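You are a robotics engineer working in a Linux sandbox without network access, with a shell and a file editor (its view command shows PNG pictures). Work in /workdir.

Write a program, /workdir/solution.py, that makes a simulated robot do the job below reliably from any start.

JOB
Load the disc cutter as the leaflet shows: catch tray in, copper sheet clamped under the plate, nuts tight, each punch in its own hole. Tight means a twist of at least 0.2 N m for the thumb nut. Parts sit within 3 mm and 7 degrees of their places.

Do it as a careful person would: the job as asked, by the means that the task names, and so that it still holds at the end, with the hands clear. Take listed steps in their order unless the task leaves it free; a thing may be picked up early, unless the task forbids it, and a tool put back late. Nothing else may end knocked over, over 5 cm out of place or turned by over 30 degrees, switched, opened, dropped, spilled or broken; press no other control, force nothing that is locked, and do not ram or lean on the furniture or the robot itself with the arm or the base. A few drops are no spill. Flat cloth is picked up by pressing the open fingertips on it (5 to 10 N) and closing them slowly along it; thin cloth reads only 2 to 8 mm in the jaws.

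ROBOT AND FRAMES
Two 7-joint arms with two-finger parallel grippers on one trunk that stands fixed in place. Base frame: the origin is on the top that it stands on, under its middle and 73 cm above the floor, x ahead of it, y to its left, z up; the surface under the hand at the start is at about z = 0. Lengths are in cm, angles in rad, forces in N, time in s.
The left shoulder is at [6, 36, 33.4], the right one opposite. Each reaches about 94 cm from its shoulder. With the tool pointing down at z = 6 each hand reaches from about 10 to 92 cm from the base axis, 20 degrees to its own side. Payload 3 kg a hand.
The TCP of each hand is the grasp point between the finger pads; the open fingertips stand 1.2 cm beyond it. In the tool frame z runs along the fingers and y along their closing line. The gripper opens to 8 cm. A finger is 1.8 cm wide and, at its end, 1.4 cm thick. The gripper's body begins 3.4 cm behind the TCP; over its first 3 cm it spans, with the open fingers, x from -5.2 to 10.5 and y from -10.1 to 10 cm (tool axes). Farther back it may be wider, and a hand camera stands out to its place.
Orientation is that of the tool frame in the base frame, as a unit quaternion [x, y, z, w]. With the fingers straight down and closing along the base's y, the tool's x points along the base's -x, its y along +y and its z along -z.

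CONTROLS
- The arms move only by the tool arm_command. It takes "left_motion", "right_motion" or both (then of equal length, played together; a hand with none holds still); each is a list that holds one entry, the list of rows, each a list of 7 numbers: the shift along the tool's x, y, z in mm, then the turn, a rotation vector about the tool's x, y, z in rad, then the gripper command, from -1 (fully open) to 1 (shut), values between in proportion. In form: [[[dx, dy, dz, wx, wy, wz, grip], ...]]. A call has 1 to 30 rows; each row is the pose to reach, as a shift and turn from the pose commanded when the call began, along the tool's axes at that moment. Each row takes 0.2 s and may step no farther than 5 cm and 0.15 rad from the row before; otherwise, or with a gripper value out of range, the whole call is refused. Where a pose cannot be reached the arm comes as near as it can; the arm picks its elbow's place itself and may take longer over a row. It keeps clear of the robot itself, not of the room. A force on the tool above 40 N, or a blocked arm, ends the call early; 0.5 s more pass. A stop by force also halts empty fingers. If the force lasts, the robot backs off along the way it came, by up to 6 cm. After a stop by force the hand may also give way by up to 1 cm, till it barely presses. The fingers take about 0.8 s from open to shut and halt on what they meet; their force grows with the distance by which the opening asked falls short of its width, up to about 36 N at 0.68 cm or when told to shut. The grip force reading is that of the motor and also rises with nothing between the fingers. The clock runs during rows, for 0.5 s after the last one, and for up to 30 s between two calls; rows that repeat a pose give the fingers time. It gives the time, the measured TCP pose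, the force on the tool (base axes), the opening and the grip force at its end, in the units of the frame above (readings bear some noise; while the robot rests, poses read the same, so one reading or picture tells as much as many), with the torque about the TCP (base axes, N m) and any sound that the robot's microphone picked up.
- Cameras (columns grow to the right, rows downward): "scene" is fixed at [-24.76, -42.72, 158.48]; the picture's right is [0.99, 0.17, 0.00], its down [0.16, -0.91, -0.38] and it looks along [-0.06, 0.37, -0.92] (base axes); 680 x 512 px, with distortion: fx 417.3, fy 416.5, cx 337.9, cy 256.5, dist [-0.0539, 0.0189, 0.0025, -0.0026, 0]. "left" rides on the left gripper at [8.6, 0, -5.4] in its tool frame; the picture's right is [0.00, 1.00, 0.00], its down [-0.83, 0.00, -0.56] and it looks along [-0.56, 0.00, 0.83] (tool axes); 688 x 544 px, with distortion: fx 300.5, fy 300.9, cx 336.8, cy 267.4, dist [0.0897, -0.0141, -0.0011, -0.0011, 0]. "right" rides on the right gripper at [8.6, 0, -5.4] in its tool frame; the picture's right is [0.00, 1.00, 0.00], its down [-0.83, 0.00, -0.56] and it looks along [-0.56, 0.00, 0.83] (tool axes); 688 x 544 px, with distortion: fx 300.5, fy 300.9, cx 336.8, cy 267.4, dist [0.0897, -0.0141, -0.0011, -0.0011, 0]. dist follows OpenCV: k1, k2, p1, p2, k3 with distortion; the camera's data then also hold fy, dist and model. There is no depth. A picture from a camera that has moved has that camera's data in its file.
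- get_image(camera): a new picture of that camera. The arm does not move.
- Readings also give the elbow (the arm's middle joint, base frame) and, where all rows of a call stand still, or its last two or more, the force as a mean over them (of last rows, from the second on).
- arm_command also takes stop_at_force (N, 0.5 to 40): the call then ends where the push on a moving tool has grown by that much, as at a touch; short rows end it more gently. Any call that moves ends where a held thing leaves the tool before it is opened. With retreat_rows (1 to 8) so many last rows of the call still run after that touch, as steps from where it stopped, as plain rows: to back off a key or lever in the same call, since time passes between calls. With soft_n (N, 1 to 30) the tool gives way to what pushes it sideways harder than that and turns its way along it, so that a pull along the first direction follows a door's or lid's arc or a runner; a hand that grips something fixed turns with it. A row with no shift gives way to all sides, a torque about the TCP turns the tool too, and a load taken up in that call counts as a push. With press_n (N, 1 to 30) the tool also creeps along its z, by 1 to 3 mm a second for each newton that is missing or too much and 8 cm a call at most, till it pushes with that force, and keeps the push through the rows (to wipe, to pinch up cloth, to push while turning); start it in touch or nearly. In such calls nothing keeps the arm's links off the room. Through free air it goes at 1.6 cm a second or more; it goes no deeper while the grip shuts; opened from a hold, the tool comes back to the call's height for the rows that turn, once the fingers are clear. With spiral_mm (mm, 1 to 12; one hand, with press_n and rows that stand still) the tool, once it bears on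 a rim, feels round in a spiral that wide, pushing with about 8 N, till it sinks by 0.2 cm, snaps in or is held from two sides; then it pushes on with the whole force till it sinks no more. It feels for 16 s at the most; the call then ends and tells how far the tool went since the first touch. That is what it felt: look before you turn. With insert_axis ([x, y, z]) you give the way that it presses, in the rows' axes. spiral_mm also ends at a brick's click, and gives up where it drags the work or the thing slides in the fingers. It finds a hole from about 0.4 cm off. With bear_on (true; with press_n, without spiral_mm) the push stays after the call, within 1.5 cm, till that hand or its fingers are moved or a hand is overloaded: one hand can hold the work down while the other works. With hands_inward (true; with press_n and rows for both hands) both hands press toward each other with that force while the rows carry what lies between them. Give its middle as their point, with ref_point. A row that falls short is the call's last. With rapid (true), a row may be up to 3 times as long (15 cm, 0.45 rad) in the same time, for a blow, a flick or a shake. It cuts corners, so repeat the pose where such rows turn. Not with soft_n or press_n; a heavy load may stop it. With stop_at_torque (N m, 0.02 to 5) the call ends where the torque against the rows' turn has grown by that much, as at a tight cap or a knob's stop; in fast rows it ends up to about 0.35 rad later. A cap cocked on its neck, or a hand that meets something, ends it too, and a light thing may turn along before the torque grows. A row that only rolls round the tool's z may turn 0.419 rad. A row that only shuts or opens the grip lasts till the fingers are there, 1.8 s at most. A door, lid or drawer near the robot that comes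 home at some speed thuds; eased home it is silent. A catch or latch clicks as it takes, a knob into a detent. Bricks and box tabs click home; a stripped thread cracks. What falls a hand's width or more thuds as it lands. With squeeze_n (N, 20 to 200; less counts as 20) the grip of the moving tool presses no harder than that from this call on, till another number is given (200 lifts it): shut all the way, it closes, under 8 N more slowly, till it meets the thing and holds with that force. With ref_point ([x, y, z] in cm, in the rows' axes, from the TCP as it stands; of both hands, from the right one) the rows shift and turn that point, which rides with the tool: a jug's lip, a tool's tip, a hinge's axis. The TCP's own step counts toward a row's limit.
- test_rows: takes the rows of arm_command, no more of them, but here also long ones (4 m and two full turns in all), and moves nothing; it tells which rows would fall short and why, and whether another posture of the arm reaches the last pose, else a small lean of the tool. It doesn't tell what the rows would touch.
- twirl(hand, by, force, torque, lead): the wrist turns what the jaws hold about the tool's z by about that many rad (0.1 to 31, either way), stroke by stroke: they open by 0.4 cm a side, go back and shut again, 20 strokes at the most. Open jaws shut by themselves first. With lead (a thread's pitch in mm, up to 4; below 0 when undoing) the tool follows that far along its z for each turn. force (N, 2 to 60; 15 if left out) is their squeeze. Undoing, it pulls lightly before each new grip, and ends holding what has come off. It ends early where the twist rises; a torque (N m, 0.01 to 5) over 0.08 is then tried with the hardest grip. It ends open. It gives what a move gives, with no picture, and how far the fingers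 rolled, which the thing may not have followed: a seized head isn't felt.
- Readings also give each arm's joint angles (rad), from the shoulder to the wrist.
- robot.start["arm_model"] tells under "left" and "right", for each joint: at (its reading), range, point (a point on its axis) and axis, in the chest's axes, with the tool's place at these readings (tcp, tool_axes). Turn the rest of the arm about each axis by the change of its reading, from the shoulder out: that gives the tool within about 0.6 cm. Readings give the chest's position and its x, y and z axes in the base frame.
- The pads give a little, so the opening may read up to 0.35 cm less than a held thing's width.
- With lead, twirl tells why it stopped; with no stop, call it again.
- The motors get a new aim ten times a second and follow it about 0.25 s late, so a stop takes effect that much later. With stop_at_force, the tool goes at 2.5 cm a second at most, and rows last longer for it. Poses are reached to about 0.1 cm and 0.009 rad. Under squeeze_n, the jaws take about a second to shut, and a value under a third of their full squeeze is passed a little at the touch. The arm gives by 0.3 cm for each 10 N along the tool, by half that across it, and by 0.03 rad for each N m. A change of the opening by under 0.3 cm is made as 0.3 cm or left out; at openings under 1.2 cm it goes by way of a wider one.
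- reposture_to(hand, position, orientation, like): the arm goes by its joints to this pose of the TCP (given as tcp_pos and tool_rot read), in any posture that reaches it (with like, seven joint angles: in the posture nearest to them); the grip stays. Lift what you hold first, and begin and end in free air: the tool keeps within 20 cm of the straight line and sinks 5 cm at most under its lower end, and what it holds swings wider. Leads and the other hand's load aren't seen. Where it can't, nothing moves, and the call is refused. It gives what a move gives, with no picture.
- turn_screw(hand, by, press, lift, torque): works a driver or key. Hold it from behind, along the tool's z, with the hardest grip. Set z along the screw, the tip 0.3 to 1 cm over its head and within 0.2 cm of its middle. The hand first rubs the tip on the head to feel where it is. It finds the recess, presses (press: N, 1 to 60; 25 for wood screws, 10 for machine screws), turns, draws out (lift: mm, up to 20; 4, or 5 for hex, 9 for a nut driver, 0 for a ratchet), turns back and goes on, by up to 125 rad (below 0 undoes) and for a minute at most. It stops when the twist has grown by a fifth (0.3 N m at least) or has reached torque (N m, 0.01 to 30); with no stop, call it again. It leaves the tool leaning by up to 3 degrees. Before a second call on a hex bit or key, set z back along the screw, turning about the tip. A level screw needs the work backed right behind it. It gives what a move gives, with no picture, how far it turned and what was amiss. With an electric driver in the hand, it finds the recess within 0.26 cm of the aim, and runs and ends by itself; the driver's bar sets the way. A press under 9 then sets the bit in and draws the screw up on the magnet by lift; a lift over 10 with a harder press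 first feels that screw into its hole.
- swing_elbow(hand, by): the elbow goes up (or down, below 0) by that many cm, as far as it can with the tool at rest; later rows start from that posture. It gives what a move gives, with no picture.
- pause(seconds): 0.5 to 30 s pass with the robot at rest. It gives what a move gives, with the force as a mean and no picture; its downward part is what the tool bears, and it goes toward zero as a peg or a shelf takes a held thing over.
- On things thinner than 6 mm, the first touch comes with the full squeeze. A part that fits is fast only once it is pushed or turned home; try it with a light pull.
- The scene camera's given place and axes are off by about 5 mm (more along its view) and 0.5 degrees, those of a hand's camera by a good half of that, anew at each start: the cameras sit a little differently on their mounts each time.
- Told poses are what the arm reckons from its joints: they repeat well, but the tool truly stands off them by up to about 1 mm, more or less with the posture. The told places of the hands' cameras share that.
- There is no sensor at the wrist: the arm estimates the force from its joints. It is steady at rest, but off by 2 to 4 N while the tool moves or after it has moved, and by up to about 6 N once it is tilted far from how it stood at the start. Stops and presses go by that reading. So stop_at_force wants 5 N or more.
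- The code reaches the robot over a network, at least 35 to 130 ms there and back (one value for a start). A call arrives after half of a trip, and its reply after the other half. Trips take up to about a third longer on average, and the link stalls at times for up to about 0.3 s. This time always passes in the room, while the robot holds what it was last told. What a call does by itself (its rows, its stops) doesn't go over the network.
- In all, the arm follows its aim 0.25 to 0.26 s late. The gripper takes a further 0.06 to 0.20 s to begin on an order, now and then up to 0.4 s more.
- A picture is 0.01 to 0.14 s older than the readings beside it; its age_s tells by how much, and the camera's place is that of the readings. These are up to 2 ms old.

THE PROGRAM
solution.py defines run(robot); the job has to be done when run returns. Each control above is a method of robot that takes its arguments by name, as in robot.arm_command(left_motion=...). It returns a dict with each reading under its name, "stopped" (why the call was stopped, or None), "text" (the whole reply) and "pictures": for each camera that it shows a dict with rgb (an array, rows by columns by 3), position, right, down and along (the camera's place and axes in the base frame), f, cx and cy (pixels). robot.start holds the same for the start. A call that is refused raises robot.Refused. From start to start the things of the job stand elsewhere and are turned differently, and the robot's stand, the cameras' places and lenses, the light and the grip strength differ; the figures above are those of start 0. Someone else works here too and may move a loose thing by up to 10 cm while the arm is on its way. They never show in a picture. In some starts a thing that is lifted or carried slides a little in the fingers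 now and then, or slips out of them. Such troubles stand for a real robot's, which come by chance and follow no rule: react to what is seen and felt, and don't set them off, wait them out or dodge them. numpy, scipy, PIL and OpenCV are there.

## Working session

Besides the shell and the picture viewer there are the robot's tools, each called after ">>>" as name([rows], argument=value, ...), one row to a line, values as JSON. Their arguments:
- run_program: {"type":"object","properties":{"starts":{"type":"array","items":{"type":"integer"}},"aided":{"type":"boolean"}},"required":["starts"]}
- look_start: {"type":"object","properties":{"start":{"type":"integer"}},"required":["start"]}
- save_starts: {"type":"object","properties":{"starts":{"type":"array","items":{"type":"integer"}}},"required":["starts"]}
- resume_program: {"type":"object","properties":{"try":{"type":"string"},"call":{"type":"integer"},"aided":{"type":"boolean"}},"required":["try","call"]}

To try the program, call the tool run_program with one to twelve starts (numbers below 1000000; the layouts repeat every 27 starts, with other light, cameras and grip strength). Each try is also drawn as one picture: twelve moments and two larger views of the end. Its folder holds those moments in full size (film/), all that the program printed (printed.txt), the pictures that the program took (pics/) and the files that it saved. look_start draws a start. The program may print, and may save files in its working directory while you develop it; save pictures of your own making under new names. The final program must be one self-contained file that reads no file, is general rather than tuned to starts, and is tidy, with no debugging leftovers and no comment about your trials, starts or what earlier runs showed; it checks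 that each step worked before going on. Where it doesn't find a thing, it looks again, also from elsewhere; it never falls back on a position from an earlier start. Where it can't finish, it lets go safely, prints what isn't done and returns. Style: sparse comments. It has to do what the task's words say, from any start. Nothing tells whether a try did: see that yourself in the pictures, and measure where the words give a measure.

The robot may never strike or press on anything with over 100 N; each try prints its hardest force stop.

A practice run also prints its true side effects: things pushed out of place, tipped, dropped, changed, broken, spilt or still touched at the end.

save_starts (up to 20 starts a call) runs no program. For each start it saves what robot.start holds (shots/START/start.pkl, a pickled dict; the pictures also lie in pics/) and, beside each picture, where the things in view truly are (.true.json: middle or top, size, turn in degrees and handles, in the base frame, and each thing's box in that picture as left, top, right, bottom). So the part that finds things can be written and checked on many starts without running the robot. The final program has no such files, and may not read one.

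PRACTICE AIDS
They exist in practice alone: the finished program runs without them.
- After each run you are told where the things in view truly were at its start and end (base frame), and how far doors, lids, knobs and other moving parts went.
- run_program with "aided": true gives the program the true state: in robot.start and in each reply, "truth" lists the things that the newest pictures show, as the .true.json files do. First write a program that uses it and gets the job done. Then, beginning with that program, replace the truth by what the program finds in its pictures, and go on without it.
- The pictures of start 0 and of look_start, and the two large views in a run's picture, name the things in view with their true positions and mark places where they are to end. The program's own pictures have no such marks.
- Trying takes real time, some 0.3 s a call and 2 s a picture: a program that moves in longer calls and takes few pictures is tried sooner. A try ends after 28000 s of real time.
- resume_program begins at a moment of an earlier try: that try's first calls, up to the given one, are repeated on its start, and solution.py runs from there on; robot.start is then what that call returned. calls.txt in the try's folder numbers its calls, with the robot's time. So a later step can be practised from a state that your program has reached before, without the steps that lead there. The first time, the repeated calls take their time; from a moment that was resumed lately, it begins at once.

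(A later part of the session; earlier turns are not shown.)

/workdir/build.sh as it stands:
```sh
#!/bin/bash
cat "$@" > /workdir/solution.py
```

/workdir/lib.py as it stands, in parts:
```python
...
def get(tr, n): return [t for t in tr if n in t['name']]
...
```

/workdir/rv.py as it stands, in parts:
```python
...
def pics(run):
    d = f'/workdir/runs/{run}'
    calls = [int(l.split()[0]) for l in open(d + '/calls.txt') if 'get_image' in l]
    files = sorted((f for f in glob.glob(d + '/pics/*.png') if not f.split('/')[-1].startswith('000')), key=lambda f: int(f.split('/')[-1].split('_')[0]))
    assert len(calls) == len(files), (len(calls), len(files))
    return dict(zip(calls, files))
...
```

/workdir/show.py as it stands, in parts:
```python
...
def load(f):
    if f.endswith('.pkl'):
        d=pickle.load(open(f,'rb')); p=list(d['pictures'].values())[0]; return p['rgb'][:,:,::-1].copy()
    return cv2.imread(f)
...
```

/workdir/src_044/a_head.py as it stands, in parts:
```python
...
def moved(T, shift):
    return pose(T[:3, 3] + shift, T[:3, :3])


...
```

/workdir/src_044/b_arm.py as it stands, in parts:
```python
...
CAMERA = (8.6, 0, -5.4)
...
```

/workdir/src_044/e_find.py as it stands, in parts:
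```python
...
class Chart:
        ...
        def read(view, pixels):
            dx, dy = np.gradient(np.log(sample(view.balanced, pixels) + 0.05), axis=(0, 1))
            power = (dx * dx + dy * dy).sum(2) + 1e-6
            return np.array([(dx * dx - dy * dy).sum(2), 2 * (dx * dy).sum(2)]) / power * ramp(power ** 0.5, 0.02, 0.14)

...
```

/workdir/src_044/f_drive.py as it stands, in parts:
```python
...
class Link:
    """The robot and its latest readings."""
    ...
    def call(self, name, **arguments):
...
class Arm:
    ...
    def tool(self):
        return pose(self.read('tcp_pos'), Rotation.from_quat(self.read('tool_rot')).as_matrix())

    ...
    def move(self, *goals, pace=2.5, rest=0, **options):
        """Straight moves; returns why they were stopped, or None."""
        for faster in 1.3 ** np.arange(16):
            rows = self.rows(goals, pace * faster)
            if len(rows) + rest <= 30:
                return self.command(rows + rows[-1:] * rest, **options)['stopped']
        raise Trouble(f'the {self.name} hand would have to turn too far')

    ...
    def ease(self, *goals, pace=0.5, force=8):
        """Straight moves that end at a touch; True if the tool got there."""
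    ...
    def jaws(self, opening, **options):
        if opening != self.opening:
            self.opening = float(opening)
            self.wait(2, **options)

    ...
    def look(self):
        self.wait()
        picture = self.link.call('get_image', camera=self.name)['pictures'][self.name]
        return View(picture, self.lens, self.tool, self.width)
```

```bash
cd /workdir; cat > q3.py <<'E'
from rv import *
import glob
for d in sorted(glob.glob('runs/04[1-4]_start*')):
    try: P = pics(d.split('/')[1])
    except Exception as e: print(d, 'skip'); continue
    out = []
    for k in sorted(P)[:75]:
        im = np.array(Image.open(P[k]).convert('RGB')).astype(float)
        patch = im[370:420, 300:380].reshape(-1, 3).mean(0)
        if patch[0] > 1.45 * patch[1] and patch[1] > 1.3 * patch[2]:
            j = json.load(open(P[k][:-4] + '.json'))
            cam = np.array([j['right'], j['down'], j['along']]).T
            mount = np.array([[0, 1, 0], [-0.8277, 0, -0.5612], [-0.5612, 0, 0.8277]]).T
            R = cam @ mount.T
            out.append(f"{k}{P[k].split('_')[-1][0]}:{(np.array(j['position']) - R @ np.array(CAMERA))[2]:.2f}/{j['position'][2] - 5.4:.2f}")
    print(d, out[:7])
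E
python3 q3.py; sed -n 1,45p src/a_head.py; sed -n 225,438p src/e_find.py
cat > y1.py <<'E'


def run(robot):
    link = Link(robot)
    arm = Arm(link, 'right')
    r = link.call('get_image', camera='right')
    print(arm.tool[:3, 3], arm.width, [t for t in r.get('truth', []) if 'sheet' in t['name']])
E
./build.sh src/*.py y1.py
```

```text
runs/041_start204 skip
runs/041_start205 skip
runs/042_start206 skip
runs/042_start207 skip
runs/042_start208 skip
runs/042_start210 skip
runs/042_start215 skip
runs/042_start217 skip
runs/042_start220 skip
runs/042_start223 skip
runs/042_start226 skip
runs/042_start229 skip
runs/043_start158 skip
runs/043_start161 skip
runs/043_start206 skip
runs/043_start215 skip
runs/043_start221 skip
runs/043_start223 skip
runs/044_start206 ['100r:2.37/2.35', '104r:9.43/9.47', '107r:12.37/12.36', '110r:8.79/8.78']
runs/044_start223 ['104r:2.24/2.33', '108r:9.21/9.30', '134r:2.52/2.49', '139r:9.40/9.36', '143r:12.36/12.33', '146r:8.90/8.87']
runs/044_start270 ['90l:2.54/2.52', '95l:9.46/9.50', '124r:2.49/2.48', '129r:9.38/9.39', '133r:12.40/12.40', '136r:8.75/8.75']
runs/044_start272 ['88l:2.35/2.47', '93l:9.46/9.49', '97l:9.65/9.62', '100l:5.33/5.32', '123r:2.44/2.44', '127r:9.38/9.38', '130r:12.35/12.35']
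runs/044_start273 ['88l:2.60/3.64', '93l:9.62/10.75', '124r:2.36/2.36', '128r:9.36/9.36', '132r:12.36/12.35', '135r:8.82/8.81']
runs/044_start276 ['135r:2.45/2.49', '140r:9.31/9.33', '143r:12.33/12.33', '146r:8.83/8.84']
runs/044_start278 ['66l:2.56/2.73', '70l:9.58/9.76', '74l:9.74/9.73', '100r:2.53/2.55', '105r:9.42/9.43', '109r:12.42/12.43', '112r:8.88/8.88']
runs/044_start279 ['51l:15.12/15.09', '99l:2.51/2.48', '103l:9.47/9.45', '134r:2.42/2.44', '138r:9.43/9.45', '142r:12.39/12.37', '145r:8.82/8.80']
runs/044_start281 ['68l:2.62/2.96', '72l:9.59/9.94', '102r:2.46/2.45', '106r:9.38/9.38', '109r:12.40/12.38', '112r:8.94/8.95']
runs/044_start282 ['101r:9.50/7.12', '122r:9.30/9.32', '125r:2.53/2.55', '130r:9.44/9.43', '134r:12.39/12.41', '137r:8.91/8.87']
runs/044_start284 ['131r:2.44/2.47', '136r:9.38/9.42', '139r:12.35/12.35', '142r:8.98/8.94']
runs/044_start290 ['87l:2.47/2.47', '120r:2.41/2.44', '124r:9.46/9.49', '128r:12.36/12.33', '131r:8.87/8.93']
"""Loads a disc cutter: catch tray, copper sheet, guide plate, two thumb nuts and six punches.

Lengths are in cm. Every part is found with the hand cameras, and each grasp is chosen with a
model of the arms and of what stands on the bench.
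"""
import copy
import functools
import itertools
import math

import cv2
import numpy as np
from scipy import ndimage
from scipy.optimize import linear_sum_assignment
from scipy.sparse.csgraph import dijkstra
from scipy.spatial.transform import Rotation

HANDS = ('left', 'right')
X, Y, Z = np.eye(3)
NOTHING = np.zeros((0, 3))

# The cutter's frame: origin on the bench under the base, x toward the back stop, y toward the small holes.
BOARD_TOP, SLOT_FLOOR, DIE_TOP, STUD_TOP = 0.9, 1.2, 5.1, 8.0
SHEET_TOP, PLATE_TOP = 5.2, 6.4
STUD_Y = 8.6
HOLE_Y = {1.0: 5.9, 1.2: 4.1, 1.4: 2.1, 1.6: -0.1, 1.9: -2.55, 2.2: -5.3}
PUNCH_LENGTH, NUT_RADIUS, NUT_HEIGHT = 5.2, 1.3, 1.5
TAB_X, WALL, TRAY_RUN, NUT_DROP = -4.85, 0.3, 6.3, 0.8
FINGERTIP, HOVER = 1.2, 7.0


class Trouble(Exception):
    """A step did not come off; the caller may look again and retry."""


class Refusal(Trouble):
    """The robot would not do what was asked, and has not moved."""


# ---------------------------------------------------------------- geometry

def turn(axis, degrees):
    return cv2.Rodrigues(np.asarray(axis, float) * math.radians(degrees))[0]



    def seats(self, part):
        """Where the part belongs."""
        if part.shape is NUT:
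            studs = [self.cutter.T @ pose((0, y, PLATE_TOP)) for y in (STUD_Y, -STUD_Y)]
            others = [nut for nut in self.nuts if nut.done and nut is not part]
            return [T for T in studs if all(apart(T, nut.T)[0] > 3 for nut in others)]
        height = {TRAY: SLOT_FLOOR, SHEET: DIE_TOP}.get(part.shape, SHEET_TOP)
        return [self.cutter.T @ pose((0, HOLE_Y.get(part.size, 0), height))]

    def move_cutter(self, T):
        for part in self.parts:
            if part.done:
                part.T = T @ inverse(self.cutter.T) @ part.T
        self.cutter.T = T

    def face(self):
        """What shows best where the cutter is, and its pose in the cutter's frame."""
        return (self.plate, pose(SHEET_TOP * Z)) if self.plate.done else (self.cutter, pose())

    def track_cutter(self, views, spread=(0.5, 0.5, 0.12, 0.1, 0.1, 2)):
        """Correct the cutter's pose; False if the views show that it isn't there."""
        face, offset = self.face()
        others, known = self.screens(face), self.cutter.T @ offset
        T = fit(face.shape, known, views, np.minimum(spread, (0.12, 0.12, 0.08, 1, 1, 0.4)), (4, 3, 2), others)
        score, count = agreement(face.shape, T, views, others)
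        far_score, far = best_fit(face.shape, [known], views, spread, others)
        if far_score > score + 0.05:
            score, T = far_score, far
        if count > 50 and score > 0.4:
            self.move_cutter(T @ inverse(offset))
        return count < 110 or score > 0.4

    def find_cutter(self, views):
        if self.cutter.T is not None and self.track_cutter(views, LEVEL):
            return True
        (face, offset), chart = self.face(), Chart(self.board, views, self.trunk)
        top = PLATE_TOP if self.plate.done else DIE_TOP
        poses = chart.search(face.shape, chart.lines(top), headings(3, -45, 46), apply(offset, face.shape.middle)[2], 3)
        score, T = best_fit(face.shape, poses, views, LEVEL)
        if score > 0.3:
            self.move_cutter(T @ inverse(offset))
        return score > 0.3

    def find_surroundings(self, views):
        chart = Chart(self.board, views, self.trunk)
        lower_edge = Shape([block(-0.1, 0.1, -21, 21, 0, 0.1)], marks=[rectangle(0, 0.01, -21, 21, 0)])
        lines = chart.lines(0.5) * (apply(inverse(self.board), chart.points)[..., 0] > 14.6)
        poses = chart.search(lower_edge, lines, headings(1.5, -15, 16), 0.05, 3)
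        poses = [T @ pose((x, y, 0)) for T in poses for x in (-0.7, 0) for y in (-1.5, 0, 1.5)]
        score, T = best_fit(LEAFLET, poses, views[:8], LEVEL, self.trunk, (6, 4, 2))
        self.leaflet = T if score > 0.3 else None
        blue = cv2.morphologyEx(np.uint8(chart.tinted('blue', 1.0)[0] > 0.5), cv2.MORPH_OPEN, np.ones((7, 7)))
        blue = chart.points[(blue > 0) & (chart.points @ self.board[:3, 1] - self.board[:3, 3] @ self.board[:3, 1] < -26)]
        heaps = (((0, 0, 0), 2.5), ((2.5, 2.5, 0), 4.5)) if len(blue) > 1500 else ()
        self.cloth = [Solid(pose(), blue.min(0) + inset, blue.max(0) - inset + top * Z) for inset, top in heaps]

    def find_large(self, chart, part, heights, fallen):
        """Find the tray, sheet or plate. One that may have fallen can lean on anything, with either side up."""
        shape, others, poses = part.shape, self.screens(part), []
        for z in heights + [3.6, 5.6] * fallen:
            evidence = chart.tinted(shape.tint, z) if shape.tint else chart.lines(z)
            middle = z - (shape.middle[2] if shape is PLATE else 0)
            poses += chart.search(shape, evidence, headings(5, 0, 180 if shape is SHEET else 360), middle, 2, 0.08)
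        if shape is PLATE or shape is TRAY and fallen:
            poses += [spun(shape, T, turn(Z, 180)) for T in poses]
        poses = [T for T in poses if gap(apply(T, shape.middle[None]), self.things(part)) > -0.2]
        score, T = best_fit(shape, poses, chart.views, others=others, reaches=(9, 5, 3))
        if fallen:
            tilts = [turn(X, angle) for angle in (0, 20, -20)] + [turn(Y, angle) for angle in (25, -25, 70, -70)]
            fits = [fit(shape, spun(shape, start, tilt), nearest_views(chart.views, apply(start, shape.middle)),
                        FALLEN, (24, 16, 9, 5, 3), others) for start in poses for tilt in tilts]
            fits = [T for T in fits if apply(T, shape.points)[:, 2].min() > -0.5]
            score, T = max([(score, T), best_fit(shape, fits, chart.views, others=others, reaches=())], key=first)
        if score > 0.35:
            views = nearest_views(chart.views, apply(T, shape.middle))
            T = self.right_way_up(part, T, views) if fallen or shape is SHEET else T
            part.T, part.score = self.settled(part, fit(shape, T, views, LOOSE, others=others), views), score

    def right_way_up(self, part, T, views):
        """Of the poses with the same outline, the one that is borne out; for the sheet the one most like its seat."""
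        def evidence(T):
            share, count = agreement(TOPS[part.shape], T, views, self.screens(part))
            return (share - 0.25) * count

        sides = [T, overturned(part.shape, T)]
        if part.shape is SHEET:
            return min(sides + [spun(SHEET, T, turn(Z, 180)) for T in sides], key=lambda T: apart(T, self.cutter.T)[1])
        return max(sides, key=evidence)

    def is_free(self, point, *without):
        x, y, _ = apply(inverse(self.board), point)
        return abs(y) < 50 and x < 38 and gap(point[None], self.things(self.tray, *without) + self.trunk + self.room()[:3]) > 0.2

    def could_rest(self, part, T):
        points = apply(T, part.shape.points)
        clear = gap(points, self.things(self.tray, self.plate, part) + self.room()[:3] + self.trunk) > -0.35
        return clear and (points[:, 2] - self.ground(points, part)).min() < 0.8

    def find_nuts(self, chart):
        z = self.ground(chart.points) + 0.9
        brass = chart.tinted('brass', z) * (np.abs(z - 3.2) > 0.01)
        found, studs = [], [self.cutter] if self.plate.done else []
        for T in chart.search(NUT, brass, [np.eye(3)], z, 6, 0.25):
            middle = apply(T, NUT.middle)
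            views = nearest_views(chart.views, middle, 4)
            if self.is_free(middle, *studs):
                tilts = [np.eye(3), turn(X, 180)] + headings(90, axes=turn(Y, 45)) + headings(45, axes=turn(Y, 90))
                poses = [spun(NUT, T, axes) for axes in tilts]
                _, T = best_fit(NUT, poses, views, (1, 1, 0.5, 20, 20, 20), self.screens(), (5, 3, 2))
                found.append((*best_fit(NUT, [T, T @ SAME_DISC], views, LOOSE, self.screens(), (4, 3, 2)), views))
        found.sort(key=first, reverse=True)
        for part in (nut for nut in self.nuts if nut.T is None):
            found = [nut for nut in found if nut[0] > 0.4 and self.is_free(apply(nut[1], NUT.middle), *studs)]
            if found:
                part.score, T, views = found[0]
                part.T = self.settled(part, T, views)
                if studs and any(np.linalg.norm((part.T - seat)[:2, 3]) < 0.3 for seat in self.seats(part)):
                    self.check_face(part, views)
                    part.T = fit(NUT, part.T, views, (0.1, 0.1, 0.5, 1, 1, 1), HOMING, self.screens(part))
                    part.done = tilt_of(part.T) < 5

    def check_face(self, nut, views):
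        """Correct which face of a flat nut is up; that shows only from near by."""
        if abs(nut.T[2, 2]) > 0.95 and collar_seen(nut.T, views, self.screens(nut)) * nut.T[2, 2] > 0.03:
            nut.T = overturned(NUT, nut.T)

    def find_punches(self, chart):
        usual, others = PUNCHES[1.4], self.screens()
        ground = self.ground(chart.points)
        standing = np.min([chart.tinted('black', z) for z in (2.6, 3.5, 4.4)], 0)
        poses = chart.search(PUNCHES[1.0], standing, [np.eye(3)], np.minimum(ground, BOARD_TOP) + 2.6, 12, 0.12)
        lying = chart.tinted('black', ground + 0.8)
        poses += chart.search(usual, lying, headings(15, 0, 180, turn(Y, 90)), ground + 0.8, 10, 0.25)
        missing = [part for part in self.punches if part.T is None]
        if any(part.failures for part in missing):
            # One that has fallen may stand on top of something, or in a hole that is not its own.
            perched = np.min([chart.tinted('black', ground + z) for z in (1.5, 2.5, 3.5)], 0) * (ground > 1.5)
            raised = chart.search(PUNCHES[1.0], perched, [np.eye(3)], ground + 2.6, 12, 0.12)
            poses += raised + [moved(T, (SHEET_TOP - T[2, 3]) * Z) for T in raised if T[2, 3] > SHEET_TOP + 1]
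        found = []
        for T in poses:
            views = nearest_views(chart.views, apply(T, usual.middle), 5)
            spread = (1, 1, 0.4, 8, 8, 10) if tilt_of(T) > 45 else (1, 1, 0.2, *[5 if T[2, 3] > 1.5 else 1] * 3)
            if self.is_free(apply(T, usual.middle)):
                _, better = max((best_fit(PUNCHES[size], [T], views, spread, others, (7, 5)) for size in (1.2, 1.9)), key=first)
                if filling(better, chart.views, others) > 0.3:
                    fits = [best_fit(part.shape, [T, better], views, spread, others, (5, 4, 3)) for part in missing]
                    fits = [(score * self.could_rest(part, T), T) for (score, T), part in zip(fits, missing)]
                    score, T = max(fits, key=first)
                    found.append((score * filling(T, chart.views, others), T, fits, views))
        kept = []
        for punch in sorted(found, key=first, reverse=True):
            taken = [solid for other in kept for solid in usual.solids(other[1])]
            if punch[0] > 0.25 and len(kept) < len(missing) and gap(apply(punch[1], CORE), taken) > 0.2:
                kept.append(punch)
        scores = np.array([[score for score, _ in punch[2]] for punch in kept]).reshape(len(kept), len(missing))
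        for i, k in zip(*linear_sum_assignment(-scores)):
            part, T, views = missing[k], kept[i][2][k][1], kept[i][3]
            outward = (apply(T, usual.middle) - self.board[:3, 3]) @ T[:3, 2]
            if tilt_of(T) > 45 and number_seen(part.size, T, chart.views, others) + 0.15 * np.sign(outward) < 0:
                T = spun(part.shape, T, turn(X, 180))
            part.T, part.score = self.settled(part, T, views), kept[i][0]

    def find_parts(self, views):
        """Look for every part whose place is not known."""
        chart = Chart(self.board, views, self.trunk + self.room()[2:3])
        for part, heights in ((self.tray, [1.7]), (self.sheet, [0.5, 2.2, SHEET_TOP]), (self.plate, [1.4, 2.1, 2.9, PLATE_TOP])):
            for fallen in (False, True)[part.failures > 0:]:
                if part.T is None:
                    self.find_large(chart, part, heights, fallen)
        if any(part.T is None for part in self.nuts):
            self.find_nuts(chart)
        if any(part.T is None for part in self.punches):
            self.find_punches(chart)

    def track(self, part, views):
        """Correct the pose of a part that lies about; False if the views don't show it there."""
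        if part.shape is NUT and len(views) == 1:
            self.check_face(part, views)
        level = abs((tilt_of(part.T) + 45) % 90 - 45) < 0.8
        spread = (0.6, 0.6, 0.1, 0.3, 0.3, 4) if level else (0.5, 0.5, 0.2, 4, 4, 5)
        others = self.screens(part)
        part.T = fit(part.shape, part.T, views, spread, HOMING[2 * (len(views) > 1):], others)
        part.score = agreement(part.shape, part.T, views[-1:], others)[0]
        return part.score > ((0.3, 0.1) if part.size else (0.4, 0.2))[len(views) - 1]

    def check_seat(self, part, views):
        """Whether the views show the part in its seat. A nut may stand anywhere on its stud."""
        seat = min(self.seats(part), key=lambda T: apart(T, part.T)[0])
        others, round_ = self.screens(part), part.round
        spread = (0.05, 0.05, 0.7, 2, 2, 1) if round_ else (0.4, 0.4, 0.05 + 0.5 * (part is self.plate), 0.5, 0.5, 3)
        poses = [seat if part.done and not round_ else part.T] + [moved(seat, z * Z) for z in (0, 0.6, 1.2) * round_]
        part.score, part.T = best_fit(part.shape, poses, views, spread, others, (6, 4, 3, 2))
        if part.size:
            # Black punches show poorly against each other, so the seat has the benefit of the doubt.
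            score, T = best_fit(part.shape, [seat], views, (0.05, 0.05, 0.08, 1, 1, 1), others, (3, 2))
            if score > part.score - 0.12:
                part.score, part.T = score, T
        if part.shape is NUT:
            self.check_face(part, views)
        x, y, z = (inverse(seat) @ part.T)[:3, 3]
        turned = 0 if round_ else abs((heading(part.T) - heading(seat) + 90) % 180 - 90)
        allowed = 0.6 if part is self.plate else 0.19 if part is self.sheet and not part.done else 0.25
        return (part.score > (0.3 if part.size else 0.35 if round_ else 0.48) and max(turned, tilt_of(part.T)) < 4
                and math.hypot(x, y) < allowed and -0.35 < z < (1.25 if part.shape is NUT else 0.28))

    def take_as_seated(self, part, views):
        """Count the part as done if it is in its seat. The plate can lie so low only with the studs in its holes."""
        seated = self.check_seat(part, views)
        if seated and part is self.plate:
            self.move_cutter(upright(part.T) @ pose((self.cutter.T[2, 3] - part.T[2, 3]) * Z))
        part.done = seated
        return seated
```

>>> resume_program(try="044_start272", call=135, aided=true)

```text
start 272: the program ran to its end; ended at 221 s after 1 calls; force stops 0; side effects: cutter sheet is still touched; picture: runs/047_start272/film.png
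truly, at the start (base frame, cm): catch tray middle [23.6, -19.3, 1.8], turned -33.0 degrees; copper sheet middle [29.0, 29.1, 2.2], turned -90.0 degrees; guide plate middle [44.0, 7.5, 2.3], turned 97.0 degrees; ten millimetre punch middle [43.6, 29.1, 3.5], turned -90.0 degrees; twelve millimetre punch middle [43.6, -6.3, 3.5], turned -90.0 degrees; sixteen millimetre punch middle [38.9, 26.4, 3.5], turned -138.0 degrees; twenty-two millimetre punch middle [59.7, 31.8, 2.6], turned -50.0 degrees; thumb nut middle [53.0, 38.9, 0.8], turned 87.0 degrees; thumb nut middle [26.2, 5.8, 1.7], turned 160.0 degrees; leaflet middle [60.2, 7.5, 13.3], turned -92.0 degrees; disc cutter base middle [33.6, 9.1, 4.5], turned -90.0 degrees; green work board middle [35.6, 9.1, 1.2], turned -90.0 degrees; blue cloth middle [45.1, -36.9, 1.6], its own corners [[49.8, -46.9, 0.5], [44.6, -37.2, 0.1], [36.0, -25.8, 0.1], [51.8, -38.8, 0.1]], 26% lying open
truly, at the end (base frame, cm): catch tray middle [32.3, 9.1, 2.2], turned -90.0 degrees; copper sheet middle [33.7, 9.1, 5.2], turned -90.0 degrees; guide plate middle [44.0, 7.5, 2.3], turned 97.0 degrees; ten millimetre punch middle [43.6, 29.1, 3.5], turned -90.0 degrees; twelve millimetre punch middle [43.6, -6.3, 3.5], turned -90.0 degrees; fourteen millimetre punch middle [40.9, -14.8, 3.5], turned -109.0 degrees; sixteen millimetre punch middle [38.9, 26.4, 3.5], turned -138.0 degrees; nineteen millimetre punch middle [36.4, -12.8, 3.5], turned -61.0 degrees; twenty-two millimetre punch middle [59.7, 31.8, 2.6], turned -50.0 degrees; thumb nut middle [53.0, 38.9, 0.8], turned 87.0 degrees; thumb nut middle [12.2, 13.6, 0.8], turned 141.0 degrees; disc cutter base middle [33.6, 9.1, 4.5], turned -90.0 degrees; green work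 board middle [35.6, 9.1, 1.2], turned -90.0 degrees; leaflet middle [60.2, 7.5, 13.3], turned -92.0 degrees
[33.74 11.18  5.46] 5.34 [{'name': 'copper sheet', 'centre': [33.7, 9.1, 5.2], 'size': [15.0, 5.4, 0.1], 'yaw': -90.0, 'tilt': 0, 'foot_top_z': [5.1, 5.3]}]
```

```bash
cd /workdir; cat > y0.py <<'E'


def tools(robot):
    link = Link(robot)
    arm = Arm(link, 'right')
    def say(t):
        r = link.reading
        print(t, arm.tool[:3, 3].round(2), 'w', arm.width, 'F', arm.read('contact_force'), r.get('right_finger_force'), (r.get('stopped') or '')[:30],
              [(t['centre'], t.get('yaw'), t.get('tilt')) for t in r.get('truth', []) if 'sheet' in t['name']])
    return link, arm, say
E
cat > y1.py <<'E'


def run(robot):
    link, arm, say = tools(robot)
    link.call('get_image', camera='right')
    say('start')
    arm.opening = 6.4
    base = arm.tool
    arm.jaws(5.6); say('5.6')
    arm.jaws(6.4); say('open')
    for n in (8, 16, 28):
        arm.ease(moved(base, -0.6 * Z), pace=0.1, force=7); say('dip')
        low = arm.tool
        arm.move(*[low] * 4, moved(low, 1.2 * X), pace=0.1, press_n=n); say(f'pull +x {n}')
        low = arm.tool
        arm.move(*[low] * 4, moved(low, -1.2 * X), pace=0.1, press_n=n); say(f'pull -x {n}')
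        arm.ease(moved(base, 0.3 * Z), pace=0.3); say('up')
    arm.ease(moved(base, -0.15 * Z), pace=0.3); say('down')
    for _ in range(3):
        arm.jaws(0, squeeze_n=20); say('shut')
        arm.jaws(6.4); say('open')
    arm.look(); say('end')
E
./build.sh src/*.py y0.py y1.py
```

```text
(no output)
```

>>> resume_program(try="044_start272", call=136, aided=true)

```text
start 272: the program ran to its end; ended at 287 s after 27 calls; force stops 1, the hardest at 44 N; side effects: cutter sheet is still touched; picture: runs/048_start272/film.png
truly, at the start (base frame, cm): catch tray middle [23.6, -19.3, 1.8], turned -33.0 degrees; copper sheet middle [29.0, 29.1, 2.2], turned -90.0 degrees; guide plate middle [44.0, 7.5, 2.3], turned 97.0 degrees; ten millimetre punch middle [43.6, 29.1, 3.5], turned -90.0 degrees; twelve millimetre punch middle [43.6, -6.3, 3.5], turned -90.0 degrees; sixteen millimetre punch middle [38.9, 26.4, 3.5], turned -138.0 degrees; twenty-two millimetre punch middle [59.7, 31.8, 2.6], turned -50.0 degrees; thumb nut middle [53.0, 38.9, 0.8], turned 87.0 degrees; thumb nut middle [26.2, 5.8, 1.7], turned 160.0 degrees; leaflet middle [60.2, 7.5, 13.3], turned -92.0 degrees; disc cutter base middle [33.6, 9.1, 4.5], turned -90.0 degrees; green work board middle [35.6, 9.1, 1.2], turned -90.0 degrees; blue cloth middle [45.1, -36.9, 1.6], its own corners [[49.8, -46.9, 0.5], [44.6, -37.2, 0.1], [36.0, -25.8, 0.1], [51.8, -38.8, 0.1]], 26% lying open
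truly, at the end (base frame, cm): catch tray middle [32.3, 9.2, 2.2], turned -90.0 degrees; copper sheet middle [32.8, 9.1, 5.2], turned -95.0 degrees; guide plate middle [44.0, 7.5, 2.3], turned 97.0 degrees; ten millimetre punch middle [43.6, 29.1, 3.5], turned -90.0 degrees; twelve millimetre punch middle [43.6, -6.3, 3.5], turned -90.0 degrees; fourteen millimetre punch middle [40.9, -14.8, 3.5], turned -109.0 degrees; sixteen millimetre punch middle [38.9, 26.4, 3.5], turned -138.0 degrees; nineteen millimetre punch middle [36.4, -12.8, 3.5], turned -61.0 degrees; twenty-two millimetre punch middle [59.7, 31.8, 2.6], turned -50.0 degrees; thumb nut middle [53.0, 38.9, 0.8], turned 87.0 degrees; thumb nut middle [12.2, 13.6, 0.8], turned 141.0 degrees; disc cutter base middle [33.6, 9.1, 4.5], turned -90.0 degrees; green work board middle [35.6, 9.1, 1.2], turned -90.0 degrees; leaflet middle [60.2, 7.5, 13.3], turned -92.0 degrees
start [33.74 11.17  5.43] w 6.43 F [-0.1  0.2 -0.9] 0.0  [([32.7, 9.1, 5.4], -95.0, 0)]
5.6 [33.7  11.15  5.37] w 5.64 F [-0.1  0.1 -0.8] 0.1  [([33.1, 9.1, 5.3], -95.0, 1)]
open [33.73 11.17  5.46] w 6.43 F [ 0.2 -0.2 -0.7] 0.0  [([32.7, 9.1, 5.4], -95.0, 1)]
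dip [33.75 11.18  5.2 ] w 6.43 F [-0.4 -0.3  1.7] 0.1 stopped in row 4 (right hand): [([32.7, 9.1, 5.2], -95.0, 0)]
pull +x 8 [34.72 11.28  5.19] w 6.49 F [-5.1 -1.6  9. ] 2.4  [([33.6, 9.2, 5.2], -95.0, 0)]
pull -x 8 [33.94 11.22  5.16] w 6.43 F [ 2.  -1.5  9.3] 0.0  [([32.9, 9.2, 5.2], -95.0, 2)]
up [33.5  11.09  5.38] w 6.43 F [-0.3  0.6 -0.3] 0.0  [([32.5, 9.0, 5.3], -95.0, 0)]
dip [33.59 11.18  5.21] w 6.43 F [-0.2  1.   1.2] 0.0 stopped in row 4 (right hand): [([32.5, 9.1, 5.2], -95.0, 0)]
pull +x 16 [34.57 11.4   5.16] w 6.49 F [-5.5 -0.8 15.2] 2.2  [([33.5, 9.3, 5.2], -94.0, 1)]
pull -x 16 [33.9  11.34  5.14] w 6.39 F [ 3.4 -0.3 13.9] 0.1  [([32.9, 9.3, 5.3], -95.0, 4)]
up [33.52 11.07  5.16] w 6.43 F [1.2 0.4 3.7] 0.0  [([32.5, 9.0, 5.2], -95.0, 2)]
dip [33.48 11.06  5.18] w 6.46 F [-0.2  0.1  2.7] 0.0 stopped in row 5 (right hand): [([32.4, 9.0, 5.2], -94.0, 1)]
pull +x 28 [33.69 11.26  5.11] w 6.8 F [-0.9  0.4  6. ] 0.4 stopped in row 16 (right hand) [([32.5, 9.1, 5.2], -94.0, 4)]
pull -x 28 [33.18 11.51  4.51] w 6.56 F [ 8.7 -3.5 28.3] 6.4  [([31.9, 9.4, 5.4], -94.0, 24)]
up [32.8  11.46  4.83] w 6.43 F [-2.1 -2.9  8.9] 1.1 stopped in row 4 (right hand): [([31.8, 9.3, 5.2], -94.0, 11)]
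down [33.78 11.22  5.16] w 6.39 F [-2.4  0.6  3.8] 0.2  [([32.8, 9.1, 5.2], -95.0, 2)]
shut [33.78 11.22  5.18] w 5.24 F [-2.3  0.5  3.9] 17.9  [([33.4, 9.1, 5.2], -95.0, 1)]
open [33.78 11.21  5.2 ] w 6.43 F [-0.8 -0.5 -0.7] 0.0  [([32.8, 9.1, 5.2], -95.0, 0)]
shut [33.77 11.21  5.2 ] w 5.24 F [-1.  -0.2 -1.2] 18.7  [([33.4, 9.1, 5.2], -95.0, 0)]
open [33.77 11.21  5.2 ] w 6.43 F [-0.6 -0.2 -1.2] 0.0  [([32.8, 9.1, 5.2], -95.0, 0)]
shut [33.76 11.22  5.19] w 5.24 F [-0.7 -0.3 -1.1] 19.4  [([33.4, 9.1, 5.2], -95.0, 0)]
open [33.76 11.22  5.19] w 6.43 F [-0.7 -0.2 -1.1] 0.2  [([32.8, 9.1, 5.2], -95.0, 0)]
end [33.76 11.22  5.19] w 6.43 F [-0.7 -0.3 -1.2] 0.1  [([32.8, 9.1, 5.2], -95.0, 0)]
```

```bash
cd /workdir; cat > y1.py <<'E'


def run(robot):
    link, arm, say = tools(robot)
    arm.opening = 0.0
    base = arm.tool
    arm.jaws(6.4); say('open')
    link.call('get_image', camera='right'); say('pic')
    def sheet():
        return [t for t in link.reading['truth'] if 'sheet' in t['name']][0]
    if abs(sheet()['centre'][0] - 33.7) > 0.4:
        return
    for i in range(30):
        arm.jaws(0, squeeze_n=20); w = arm.width
        arm.jaws(6.4); say(f'{i} {w}')
        if abs(sheet()['centre'][0] - 33.7) > 0.4:
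            return
E
./build.sh src/*.py y0.py y1.py
```

```text
(no output)
```

>>> resume_program(try="044_start272", call=135, aided=true)

```text
start 272: the program ran to its end; ended at 222 s after 2 calls; force stops 0; side effects: cutter sheet is still touched; picture: runs/049_start272/film.png
truly, at the start (base frame, cm): catch tray middle [23.6, -19.3, 1.8], turned -33.0 degrees; copper sheet middle [29.0, 29.1, 2.2], turned -90.0 degrees; guide plate middle [44.0, 7.5, 2.3], turned 97.0 degrees; ten millimetre punch middle [43.6, 29.1, 3.5], turned -90.0 degrees; twelve millimetre punch middle [43.6, -6.3, 3.5], turned -90.0 degrees; sixteen millimetre punch middle [38.9, 26.4, 3.5], turned -138.0 degrees; twenty-two millimetre punch middle [59.7, 31.8, 2.6], turned -50.0 degrees; thumb nut middle [53.0, 38.9, 0.8], turned 87.0 degrees; thumb nut middle [26.2, 5.8, 1.7], turned 160.0 degrees; leaflet middle [60.2, 7.5, 13.3], turned -92.0 degrees; disc cutter base middle [33.6, 9.1, 4.5], turned -90.0 degrees; green work board middle [35.6, 9.1, 1.2], turned -90.0 degrees; blue cloth middle [45.1, -36.9, 1.6], its own corners [[49.8, -46.9, 0.5], [44.6, -37.2, 0.1], [36.0, -25.8, 0.1], [51.8, -38.8, 0.1]], 26% lying open
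truly, at the end (base frame, cm): catch tray middle [32.3, 9.1, 2.2], turned -90.0 degrees; copper sheet middle [32.7, 9.1, 5.4], turned -95.0 degrees; guide plate middle [44.0, 7.5, 2.3], turned 97.0 degrees; ten millimetre punch middle [43.6, 29.1, 3.5], turned -90.0 degrees; twelve millimetre punch middle [43.6, -6.3, 3.5], turned -90.0 degrees; fourteen millimetre punch middle [40.9, -14.8, 3.5], turned -109.0 degrees; sixteen millimetre punch middle [38.9, 26.4, 3.5], turned -138.0 degrees; nineteen millimetre punch middle [36.4, -12.8, 3.5], turned -61.0 degrees; twenty-two millimetre punch middle [59.7, 31.8, 2.6], turned -50.0 degrees; thumb nut middle [53.0, 38.9, 0.8], turned 87.0 degrees; thumb nut middle [12.2, 13.6, 0.8], turned 141.0 degrees; disc cutter base middle [33.6, 9.1, 4.5], turned -90.0 degrees; green work board middle [35.6, 9.1, 1.2], turned -90.0 degrees; leaflet middle [60.2, 7.5, 13.3], turned -92.0 degrees
open [33.74 11.18  5.43] w 6.43 F [-0.1  0.2 -1. ] 0.0  [([32.7, 9.1, 5.4], -95.0, 0)]
pic [33.74 11.18  5.43] w 6.43 F [-0.1  0.2 -1. ] 0.0  [([32.7, 9.1, 5.4], -95.0, 0)]
```

```bash
cd /workdir; cat > y1.py <<'E'


def run(robot):
    link, arm, say = tools(robot)
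    arm.opening = 0.0
    base = arm.tool
    arm.look()
    arm.jaws(6.4); say('open')
    def sheet():
        return [t for t in link.reading['truth'] if 'sheet' in t['name']][0]
    for sq in (20, 200):
        for dz in (0, -0.1, -0.2, -0.3, 0.2, 0.4, -0.5):
            arm.move(moved(base, dz * Z), pace=0.3)
            out = []
            for i in range(4):
                arm.jaws(0, squeeze_n=sq); w = arm.width; f = link.reading['right_finger_force']
                arm.jaws(6.4); s = sheet(); out.append((w, f, s['centre'][0], s['yaw']))
                if abs(s['centre'][0] - arm.tool[0, 3]) > 0.45:
                    print(sq, dz, out); say('STUCK'); return
            print(sq, dz, round(arm.tool[2, 3], 2), out)
E
./build.sh src/*.py y0.py y1.py
```

```text
(no output)
```

>>> resume_program(try="044_start272", call=135, aided=true)

```text
start 272: the program ran to its end; ended at 352 s after 98 calls; force stops 0; side effects: cutter sheet is still touched; picture: runs/050_start272/film.png
truly, at the start (base frame, cm): catch tray middle [23.6, -19.3, 1.8], turned -33.0 degrees; copper sheet middle [29.0, 29.1, 2.2], turned -90.0 degrees; guide plate middle [44.0, 7.5, 2.3], turned 97.0 degrees; ten millimetre punch middle [43.6, 29.1, 3.5], turned -90.0 degrees; twelve millimetre punch middle [43.6, -6.3, 3.5], turned -90.0 degrees; sixteen millimetre punch middle [38.9, 26.4, 3.5], turned -138.0 degrees; twenty-two millimetre punch middle [59.7, 31.8, 2.6], turned -50.0 degrees; thumb nut middle [53.0, 38.9, 0.8], turned 87.0 degrees; thumb nut middle [26.2, 5.8, 1.7], turned 160.0 degrees; leaflet middle [60.2, 7.5, 13.3], turned -92.0 degrees; disc cutter base middle [33.6, 9.1, 4.5], turned -90.0 degrees; green work board middle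 [35.6, 9.1, 1.2], turned -90.0 degrees; blue cloth middle [45.1, -36.9, 1.6], its own corners [[49.8, -46.9, 0.5], [44.6, -37.2, 0.1], [36.0, -25.8, 0.1], [51.8, -38.8, 0.1]], 26% lying open
truly, at the end (base frame, cm): catch tray middle [32.3, 9.2, 2.2], turned -91.0 degrees; copper sheet middle [34.7, 8.9, 5.2], turned -90.0 degrees; guide plate middle [44.0, 7.5, 2.3], turned 97.0 degrees; ten millimetre punch middle [43.6, 29.1, 3.5], turned -90.0 degrees; twelve millimetre punch middle [43.6, -6.3, 3.5], turned -90.0 degrees; fourteen millimetre punch middle [40.9, -14.8, 3.5], turned -109.0 degrees; sixteen millimetre punch middle [38.9, 26.4, 3.5], turned -138.0 degrees; nineteen millimetre punch middle [36.4, -12.8, 3.5], turned -61.0 degrees; twenty-two millimetre punch middle [59.7, 31.8, 2.6], turned -50.0 degrees; thumb nut middle [53.0, 38.9, 0.8], turned 87.0 degrees; thumb nut middle [12.2, 13.6, 0.8], turned 141.0 degrees; disc cutter base middle [33.8, 9.2, 4.5], turned -91.0 degrees; green work board middle [35.6, 9.1, 1.2], turned -90.0 degrees; leaflet middle [60.2, 7.5, 13.3], turned -92.0 degrees
open [33.73 11.18  5.46] w 6.43 F [-0.1 -0.1  0. ] 0.0  [([33.7, 9.1, 5.2], -90.0, 0)]
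20 0 5.43 [(5.34, 17.9, 33.7, -90.0), (5.34, 17.7, 33.7, -90.0), (5.34, 18.4, 33.7, -90.0), (5.34, 18.2, 33.7, -90.0)]
20 -0.1 5.38 [(5.34, 19.0, 33.7, -90.0), (5.34, 18.3, 33.7, -90.0), (5.34, 18.2, 33.7, -90.0), (5.34, 18.2, 33.7, -90.0)]
20 -0.2 5.26 [(5.34, 18.3, 33.7, -90.0), (5.34, 17.7, 33.7, -90.0), (5.34, 18.5, 33.7, -90.0), (5.34, 18.8, 33.7, -90.0)]
20 -0.3 5.15 [(5.34, 18.4, 33.7, -90.0), (5.34, 17.0, 33.7, -90.0), (5.34, 18.5, 33.7, -90.0), (5.34, 18.1, 33.7, -90.0)]
20 0.2 5.67 [(5.34, 18.5, 33.7, -90.0), (5.34, 18.5, 33.7, -90.0), (5.34, 18.4, 33.7, -90.0), (5.34, 18.2, 33.7, -90.0)]
20 0.4 5.82 [(5.37, 19.0, 33.7, -90.0), (5.37, 17.8, 33.7, -90.0), (5.37, 17.8, 33.7, -90.0), (5.37, 18.4, 33.7, -90.0)]
20 -0.5 4.97 [(5.34, 18.1, 33.7, -90.0), (5.34, 18.3, 33.7, -90.0), (5.34, 18.6, 33.7, -90.0), (5.34, 18.6, 33.7, -90.0)]
200 0 5.43 [(5.3, 38.1, 33.7, -90.0), (5.3, 37.7, 33.7, -90.0), (5.3, 38.2, 33.7, -90.0), (5.3, 37.8, 33.7, -90.0)]
200 -0.1 5.42 [(5.3, 37.4, 33.7, -90.0), (5.3, 37.6, 33.7, -90.0), (5.3, 38.2, 33.7, -90.0), (5.3, 37.6, 33.7, -90.0)]
200 -0.2 5.26 [(5.3, 38.3, 33.7, -90.0), (5.3, 37.8, 33.7, -90.0), (5.3, 37.8, 33.7, -90.0), (5.3, 37.6, 33.8, -89.0)]
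200 -0.3 [(5.3, 37.3, 33.8, -89.0), (5.34, 37.9, 34.7, -90.0)]
STUCK [33.71 11.17  5.21] w 6.43 F [0.  0.  0.4] 0.0  [([34.7, 8.9, 5.2], -90.0, 0)]
```

```bash
cd /workdir; cat > mkv.sh <<'E'
#!/bin/bash
cd /workdir
cat > y1.py <<F


def run(robot):
    import time
    link, arm, say = tools(robot)
    arm.opening = 0.0
    $1
    link.call('get_image', camera='right'); say('pic')
F
./build.sh src/*.py y0.py y1.py
E
chmod +x mkv.sh; ./mkv.sh "arm.jaws(8)"
```

```text
(no output)
```

>>> resume_program(try="044_start272", call=135, aided=true)

```text
start 272: the program ran to its end; ended at 222 s after 2 calls; force stops 0; side effects: cutter sheet is still touched; picture: runs/051_start272/film.png
truly, at the start (base frame, cm): catch tray middle [23.6, -19.3, 1.8], turned -33.0 degrees; copper sheet middle [29.0, 29.1, 2.2], turned -90.0 degrees; guide plate middle [44.0, 7.5, 2.3], turned 97.0 degrees; ten millimetre punch middle [43.6, 29.1, 3.5], turned -90.0 degrees; twelve millimetre punch middle [43.6, -6.3, 3.5], turned -90.0 degrees; sixteen millimetre punch middle [38.9, 26.4, 3.5], turned -138.0 degrees; twenty-two millimetre punch middle [59.7, 31.8, 2.6], turned -50.0 degrees; thumb nut middle [53.0, 38.9, 0.8], turned 87.0 degrees; thumb nut middle [26.2, 5.8, 1.7], turned 160.0 degrees; leaflet middle [60.2, 7.5, 13.3], turned -92.0 degrees; disc cutter base middle [33.6, 9.1, 4.5], turned -90.0 degrees; green work board middle [35.6, 9.1, 1.2], turned -90.0 degrees; blue cloth middle [45.1, -36.9, 1.6], its own corners [[49.8, -46.9, 0.5], [44.6, -37.2, 0.1], [36.0, -25.8, 0.1], [51.8, -38.8, 0.1]], 26% lying open
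truly, at the end (base frame, cm): catch tray middle [32.3, 9.1, 2.2], turned -90.0 degrees; copper sheet middle [31.9, 9.1, 5.4], turned -95.0 degrees; guide plate middle [44.0, 7.5, 2.3], turned 97.0 degrees; ten millimetre punch middle [43.6, 29.1, 3.5], turned -90.0 degrees; twelve millimetre punch middle [43.6, -6.3, 3.5], turned -90.0 degrees; fourteen millimetre punch middle [40.9, -14.8, 3.5], turned -109.0 degrees; sixteen millimetre punch middle [38.9, 26.4, 3.5], turned -138.0 degrees; nineteen millimetre punch middle [36.4, -12.8, 3.5], turned -61.0 degrees; twenty-two millimetre punch middle [59.7, 31.8, 2.6], turned -50.0 degrees; thumb nut middle [53.0, 38.9, 0.8], turned 87.0 degrees; thumb nut middle [12.2, 13.6, 0.8], turned 141.0 degrees; disc cutter base middle [33.6, 9.1, 4.5], turned -90.0 degrees; green work board middle [35.6, 9.1, 1.2], turned -90.0 degrees; leaflet middle [60.2, 7.5, 13.3], turned -92.0 degrees
pic [33.73 11.18  5.43] w 7.99 F [-0.1  0.2 -0.9] 0.0  [([31.9, 9.1, 5.4], -95.0, 0)]
```

```bash
cd /workdir; ./mkv.sh "arm.jaws(5.1); say('5.1'); link.call('get_image', camera='right'); say('5.1'); arm.jaws(6.4)"
```

```text
(no output)
```

>>> resume_program(try="044_start272", call=135, aided=true)

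```text
start 272: the program ran to its end; ended at 223 s after 4 calls; force stops 0; side effects: none; picture: runs/052_start272/film.png
truly, at the start (base frame, cm): catch tray middle [23.6, -19.3, 1.8], turned -33.0 degrees; copper sheet middle [29.0, 29.1, 2.2], turned -90.0 degrees; guide plate middle [44.0, 7.5, 2.3], turned 97.0 degrees; ten millimetre punch middle [43.6, 29.1, 3.5], turned -90.0 degrees; twelve millimetre punch middle [43.6, -6.3, 3.5], turned -90.0 degrees; sixteen millimetre punch middle [38.9, 26.4, 3.5], turned -138.0 degrees; twenty-two millimetre punch middle [59.7, 31.8, 2.6], turned -50.0 degrees; thumb nut middle [53.0, 38.9, 0.8], turned 87.0 degrees; thumb nut middle [26.2, 5.8, 1.7], turned 160.0 degrees; leaflet middle [60.2, 7.5, 13.3], turned -92.0 degrees; disc cutter base middle [33.6, 9.1, 4.5], turned -90.0 degrees; green work board middle [35.6, 9.1, 1.2], turned -90.0 degrees; blue cloth middle [45.1, -36.9, 1.6], its own corners [[49.8, -46.9, 0.5], [44.6, -37.2, 0.1], [36.0, -25.8, 0.1], [51.8, -38.8, 0.1]], 26% lying open
truly, at the end (base frame, cm): catch tray middle [32.3, 9.1, 2.2], turned -90.0 degrees; copper sheet middle [33.7, 9.1, 5.2], turned -90.0 degrees; guide plate middle [44.0, 7.5, 2.3], turned 97.0 degrees; ten millimetre punch middle [43.6, 29.1, 3.5], turned -90.0 degrees; twelve millimetre punch middle [43.6, -6.3, 3.5], turned -90.0 degrees; fourteen millimetre punch middle [40.9, -14.8, 3.5], turned -109.0 degrees; sixteen millimetre punch middle [38.9, 26.4, 3.5], turned -138.0 degrees; nineteen millimetre punch middle [36.4, -12.8, 3.5], turned -61.0 degrees; twenty-two millimetre punch middle [59.7, 31.8, 2.6], turned -50.0 degrees; thumb nut middle [53.0, 38.9, 0.8], turned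 87.0 degrees; thumb nut middle [12.2, 13.6, 0.8], turned 141.0 degrees; disc cutter base middle [33.6, 9.1, 4.5], turned -90.0 degrees; green work board middle [35.6, 9.1, 1.2], turned -90.0 degrees; leaflet middle [60.2, 7.5, 13.3], turned -92.0 degrees
5.1 [33.73 11.18  5.46] w 5.34 F [-0.1 -0.1 -0.8] 18.4  [([33.7, 9.1, 5.2], -90.0, 0)]
5.1 [33.73 11.18  5.46] w 5.34 F [-0.1 -0.1 -0.8] 18.4  [([33.7, 9.1, 5.2], -90.0, 0)]
pic [33.73 11.18  5.47] w 6.43 F [-0.1 -0.2  0. ] 0.0  [([33.7, 9.1, 5.2], -90.0, 0)]
```

```bash
cd /workdir; ./mkv.sh "time.sleep(0.15); arm.jaws(6.4)"
```

```text
(no output)
```

>>> resume_program(try="044_start272", call=135, aided=true)

```text
start 272: the program ran to its end; ended at 222 s after 2 calls; force stops 0; side effects: none; picture: runs/053_start272/film.png
truly, at the start (base frame, cm): catch tray middle [23.6, -19.3, 1.8], turned -33.0 degrees; copper sheet middle [29.0, 29.1, 2.2], turned -90.0 degrees; guide plate middle [44.0, 7.5, 2.3], turned 97.0 degrees; ten millimetre punch middle [43.6, 29.1, 3.5], turned -90.0 degrees; twelve millimetre punch middle [43.6, -6.3, 3.5], turned -90.0 degrees; sixteen millimetre punch middle [38.9, 26.4, 3.5], turned -138.0 degrees; twenty-two millimetre punch middle [59.7, 31.8, 2.6], turned -50.0 degrees; thumb nut middle [53.0, 38.9, 0.8], turned 87.0 degrees; thumb nut middle [26.2, 5.8, 1.7], turned 160.0 degrees; leaflet middle [60.2, 7.5, 13.3], turned -92.0 degrees; disc cutter base middle [33.6, 9.1, 4.5], turned -90.0 degrees; green work board middle [35.6, 9.1, 1.2], turned -90.0 degrees; blue cloth middle [45.1, -36.9, 1.6], its own corners [[49.8, -46.9, 0.5], [44.6, -37.2, 0.1], [36.0, -25.8, 0.1], [51.8, -38.8, 0.1]], 26% lying open
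truly, at the end (base frame, cm): catch tray middle [32.3, 9.1, 2.2], turned -90.0 degrees; copper sheet middle [33.7, 9.1, 5.2], turned -90.0 degrees; guide plate middle [44.0, 7.5, 2.3], turned 97.0 degrees; ten millimetre punch middle [43.6, 29.1, 3.5], turned -90.0 degrees; twelve millimetre punch middle [43.6, -6.3, 3.5], turned -90.0 degrees; fourteen millimetre punch middle [40.9, -14.8, 3.5], turned -109.0 degrees; sixteen millimetre punch middle [38.9, 26.4, 3.5], turned -138.0 degrees; nineteen millimetre punch middle [36.4, -12.8, 3.5], turned -61.0 degrees; twenty-two millimetre punch middle [59.7, 31.8, 2.6], turned -50.0 degrees; thumb nut middle [53.0, 38.9, 0.8], turned 87.0 degrees; thumb nut middle [12.2, 13.6, 0.8], turned 141.0 degrees; disc cutter base middle [33.6, 9.1, 4.5], turned -90.0 degrees; green work board middle [35.6, 9.1, 1.2], turned -90.0 degrees; leaflet middle [60.2, 7.5, 13.3], turned -92.0 degrees
pic [33.73 11.18  5.46] w 6.43 F [-0.2 -0.1  0. ] 0.0  [([33.7, 9.1, 5.2], -90.0, 0)]
```

```bash
cd /workdir; cp solution_044.py solution.py; for d in runs/044_start*; do cmp solution.py $d/solution.py && echo "$d same: $(tail -n1 $d/printed.txt | cut -c1-50) slips $(grep -c slipped $d/printed.txt)"; done; python3 -c "import solution; print(solution.run)"; grep -c "^def run" solution.py; grep -nE "open\(|pickle|truth|imwrite|\.save\(" solution.py; grep -n "print(" solution.py
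```

```text
runs/044_start206 same: The disc cutter is loaded. slips 1
runs/044_start223 same: The disc cutter is loaded. slips 1
runs/044_start270 same: The disc cutter is loaded. slips 2
runs/044_start272 same: Not done: catch tray not in place, copper sheet no slips 0
runs/044_start273 same: The disc cutter is loaded. slips 1
runs/044_start276 same: The disc cutter is loaded. slips 1
runs/044_start278 same: The disc cutter is loaded. slips 0
runs/044_start279 same: The disc cutter is loaded. slips 0
runs/044_start281 same: The disc cutter is loaded. slips 2
runs/044_start282 same: The disc cutter is loaded. slips 0
runs/044_start284 same: The disc cutter is loaded. slips 0
runs/044_start290 same: The disc cutter is loaded. slips 0
<function run at 0x7f36f4da0fe0>
2
2183:                print(f'{type(trouble).__name__}: {trouble}.')
2197:        print(f'While leaving: {trouble}.')
2198:    print('Not done: ' + ', '.join(job.undone()) + '.' if job.undone() else 'The disc cutter is loaded.')
```

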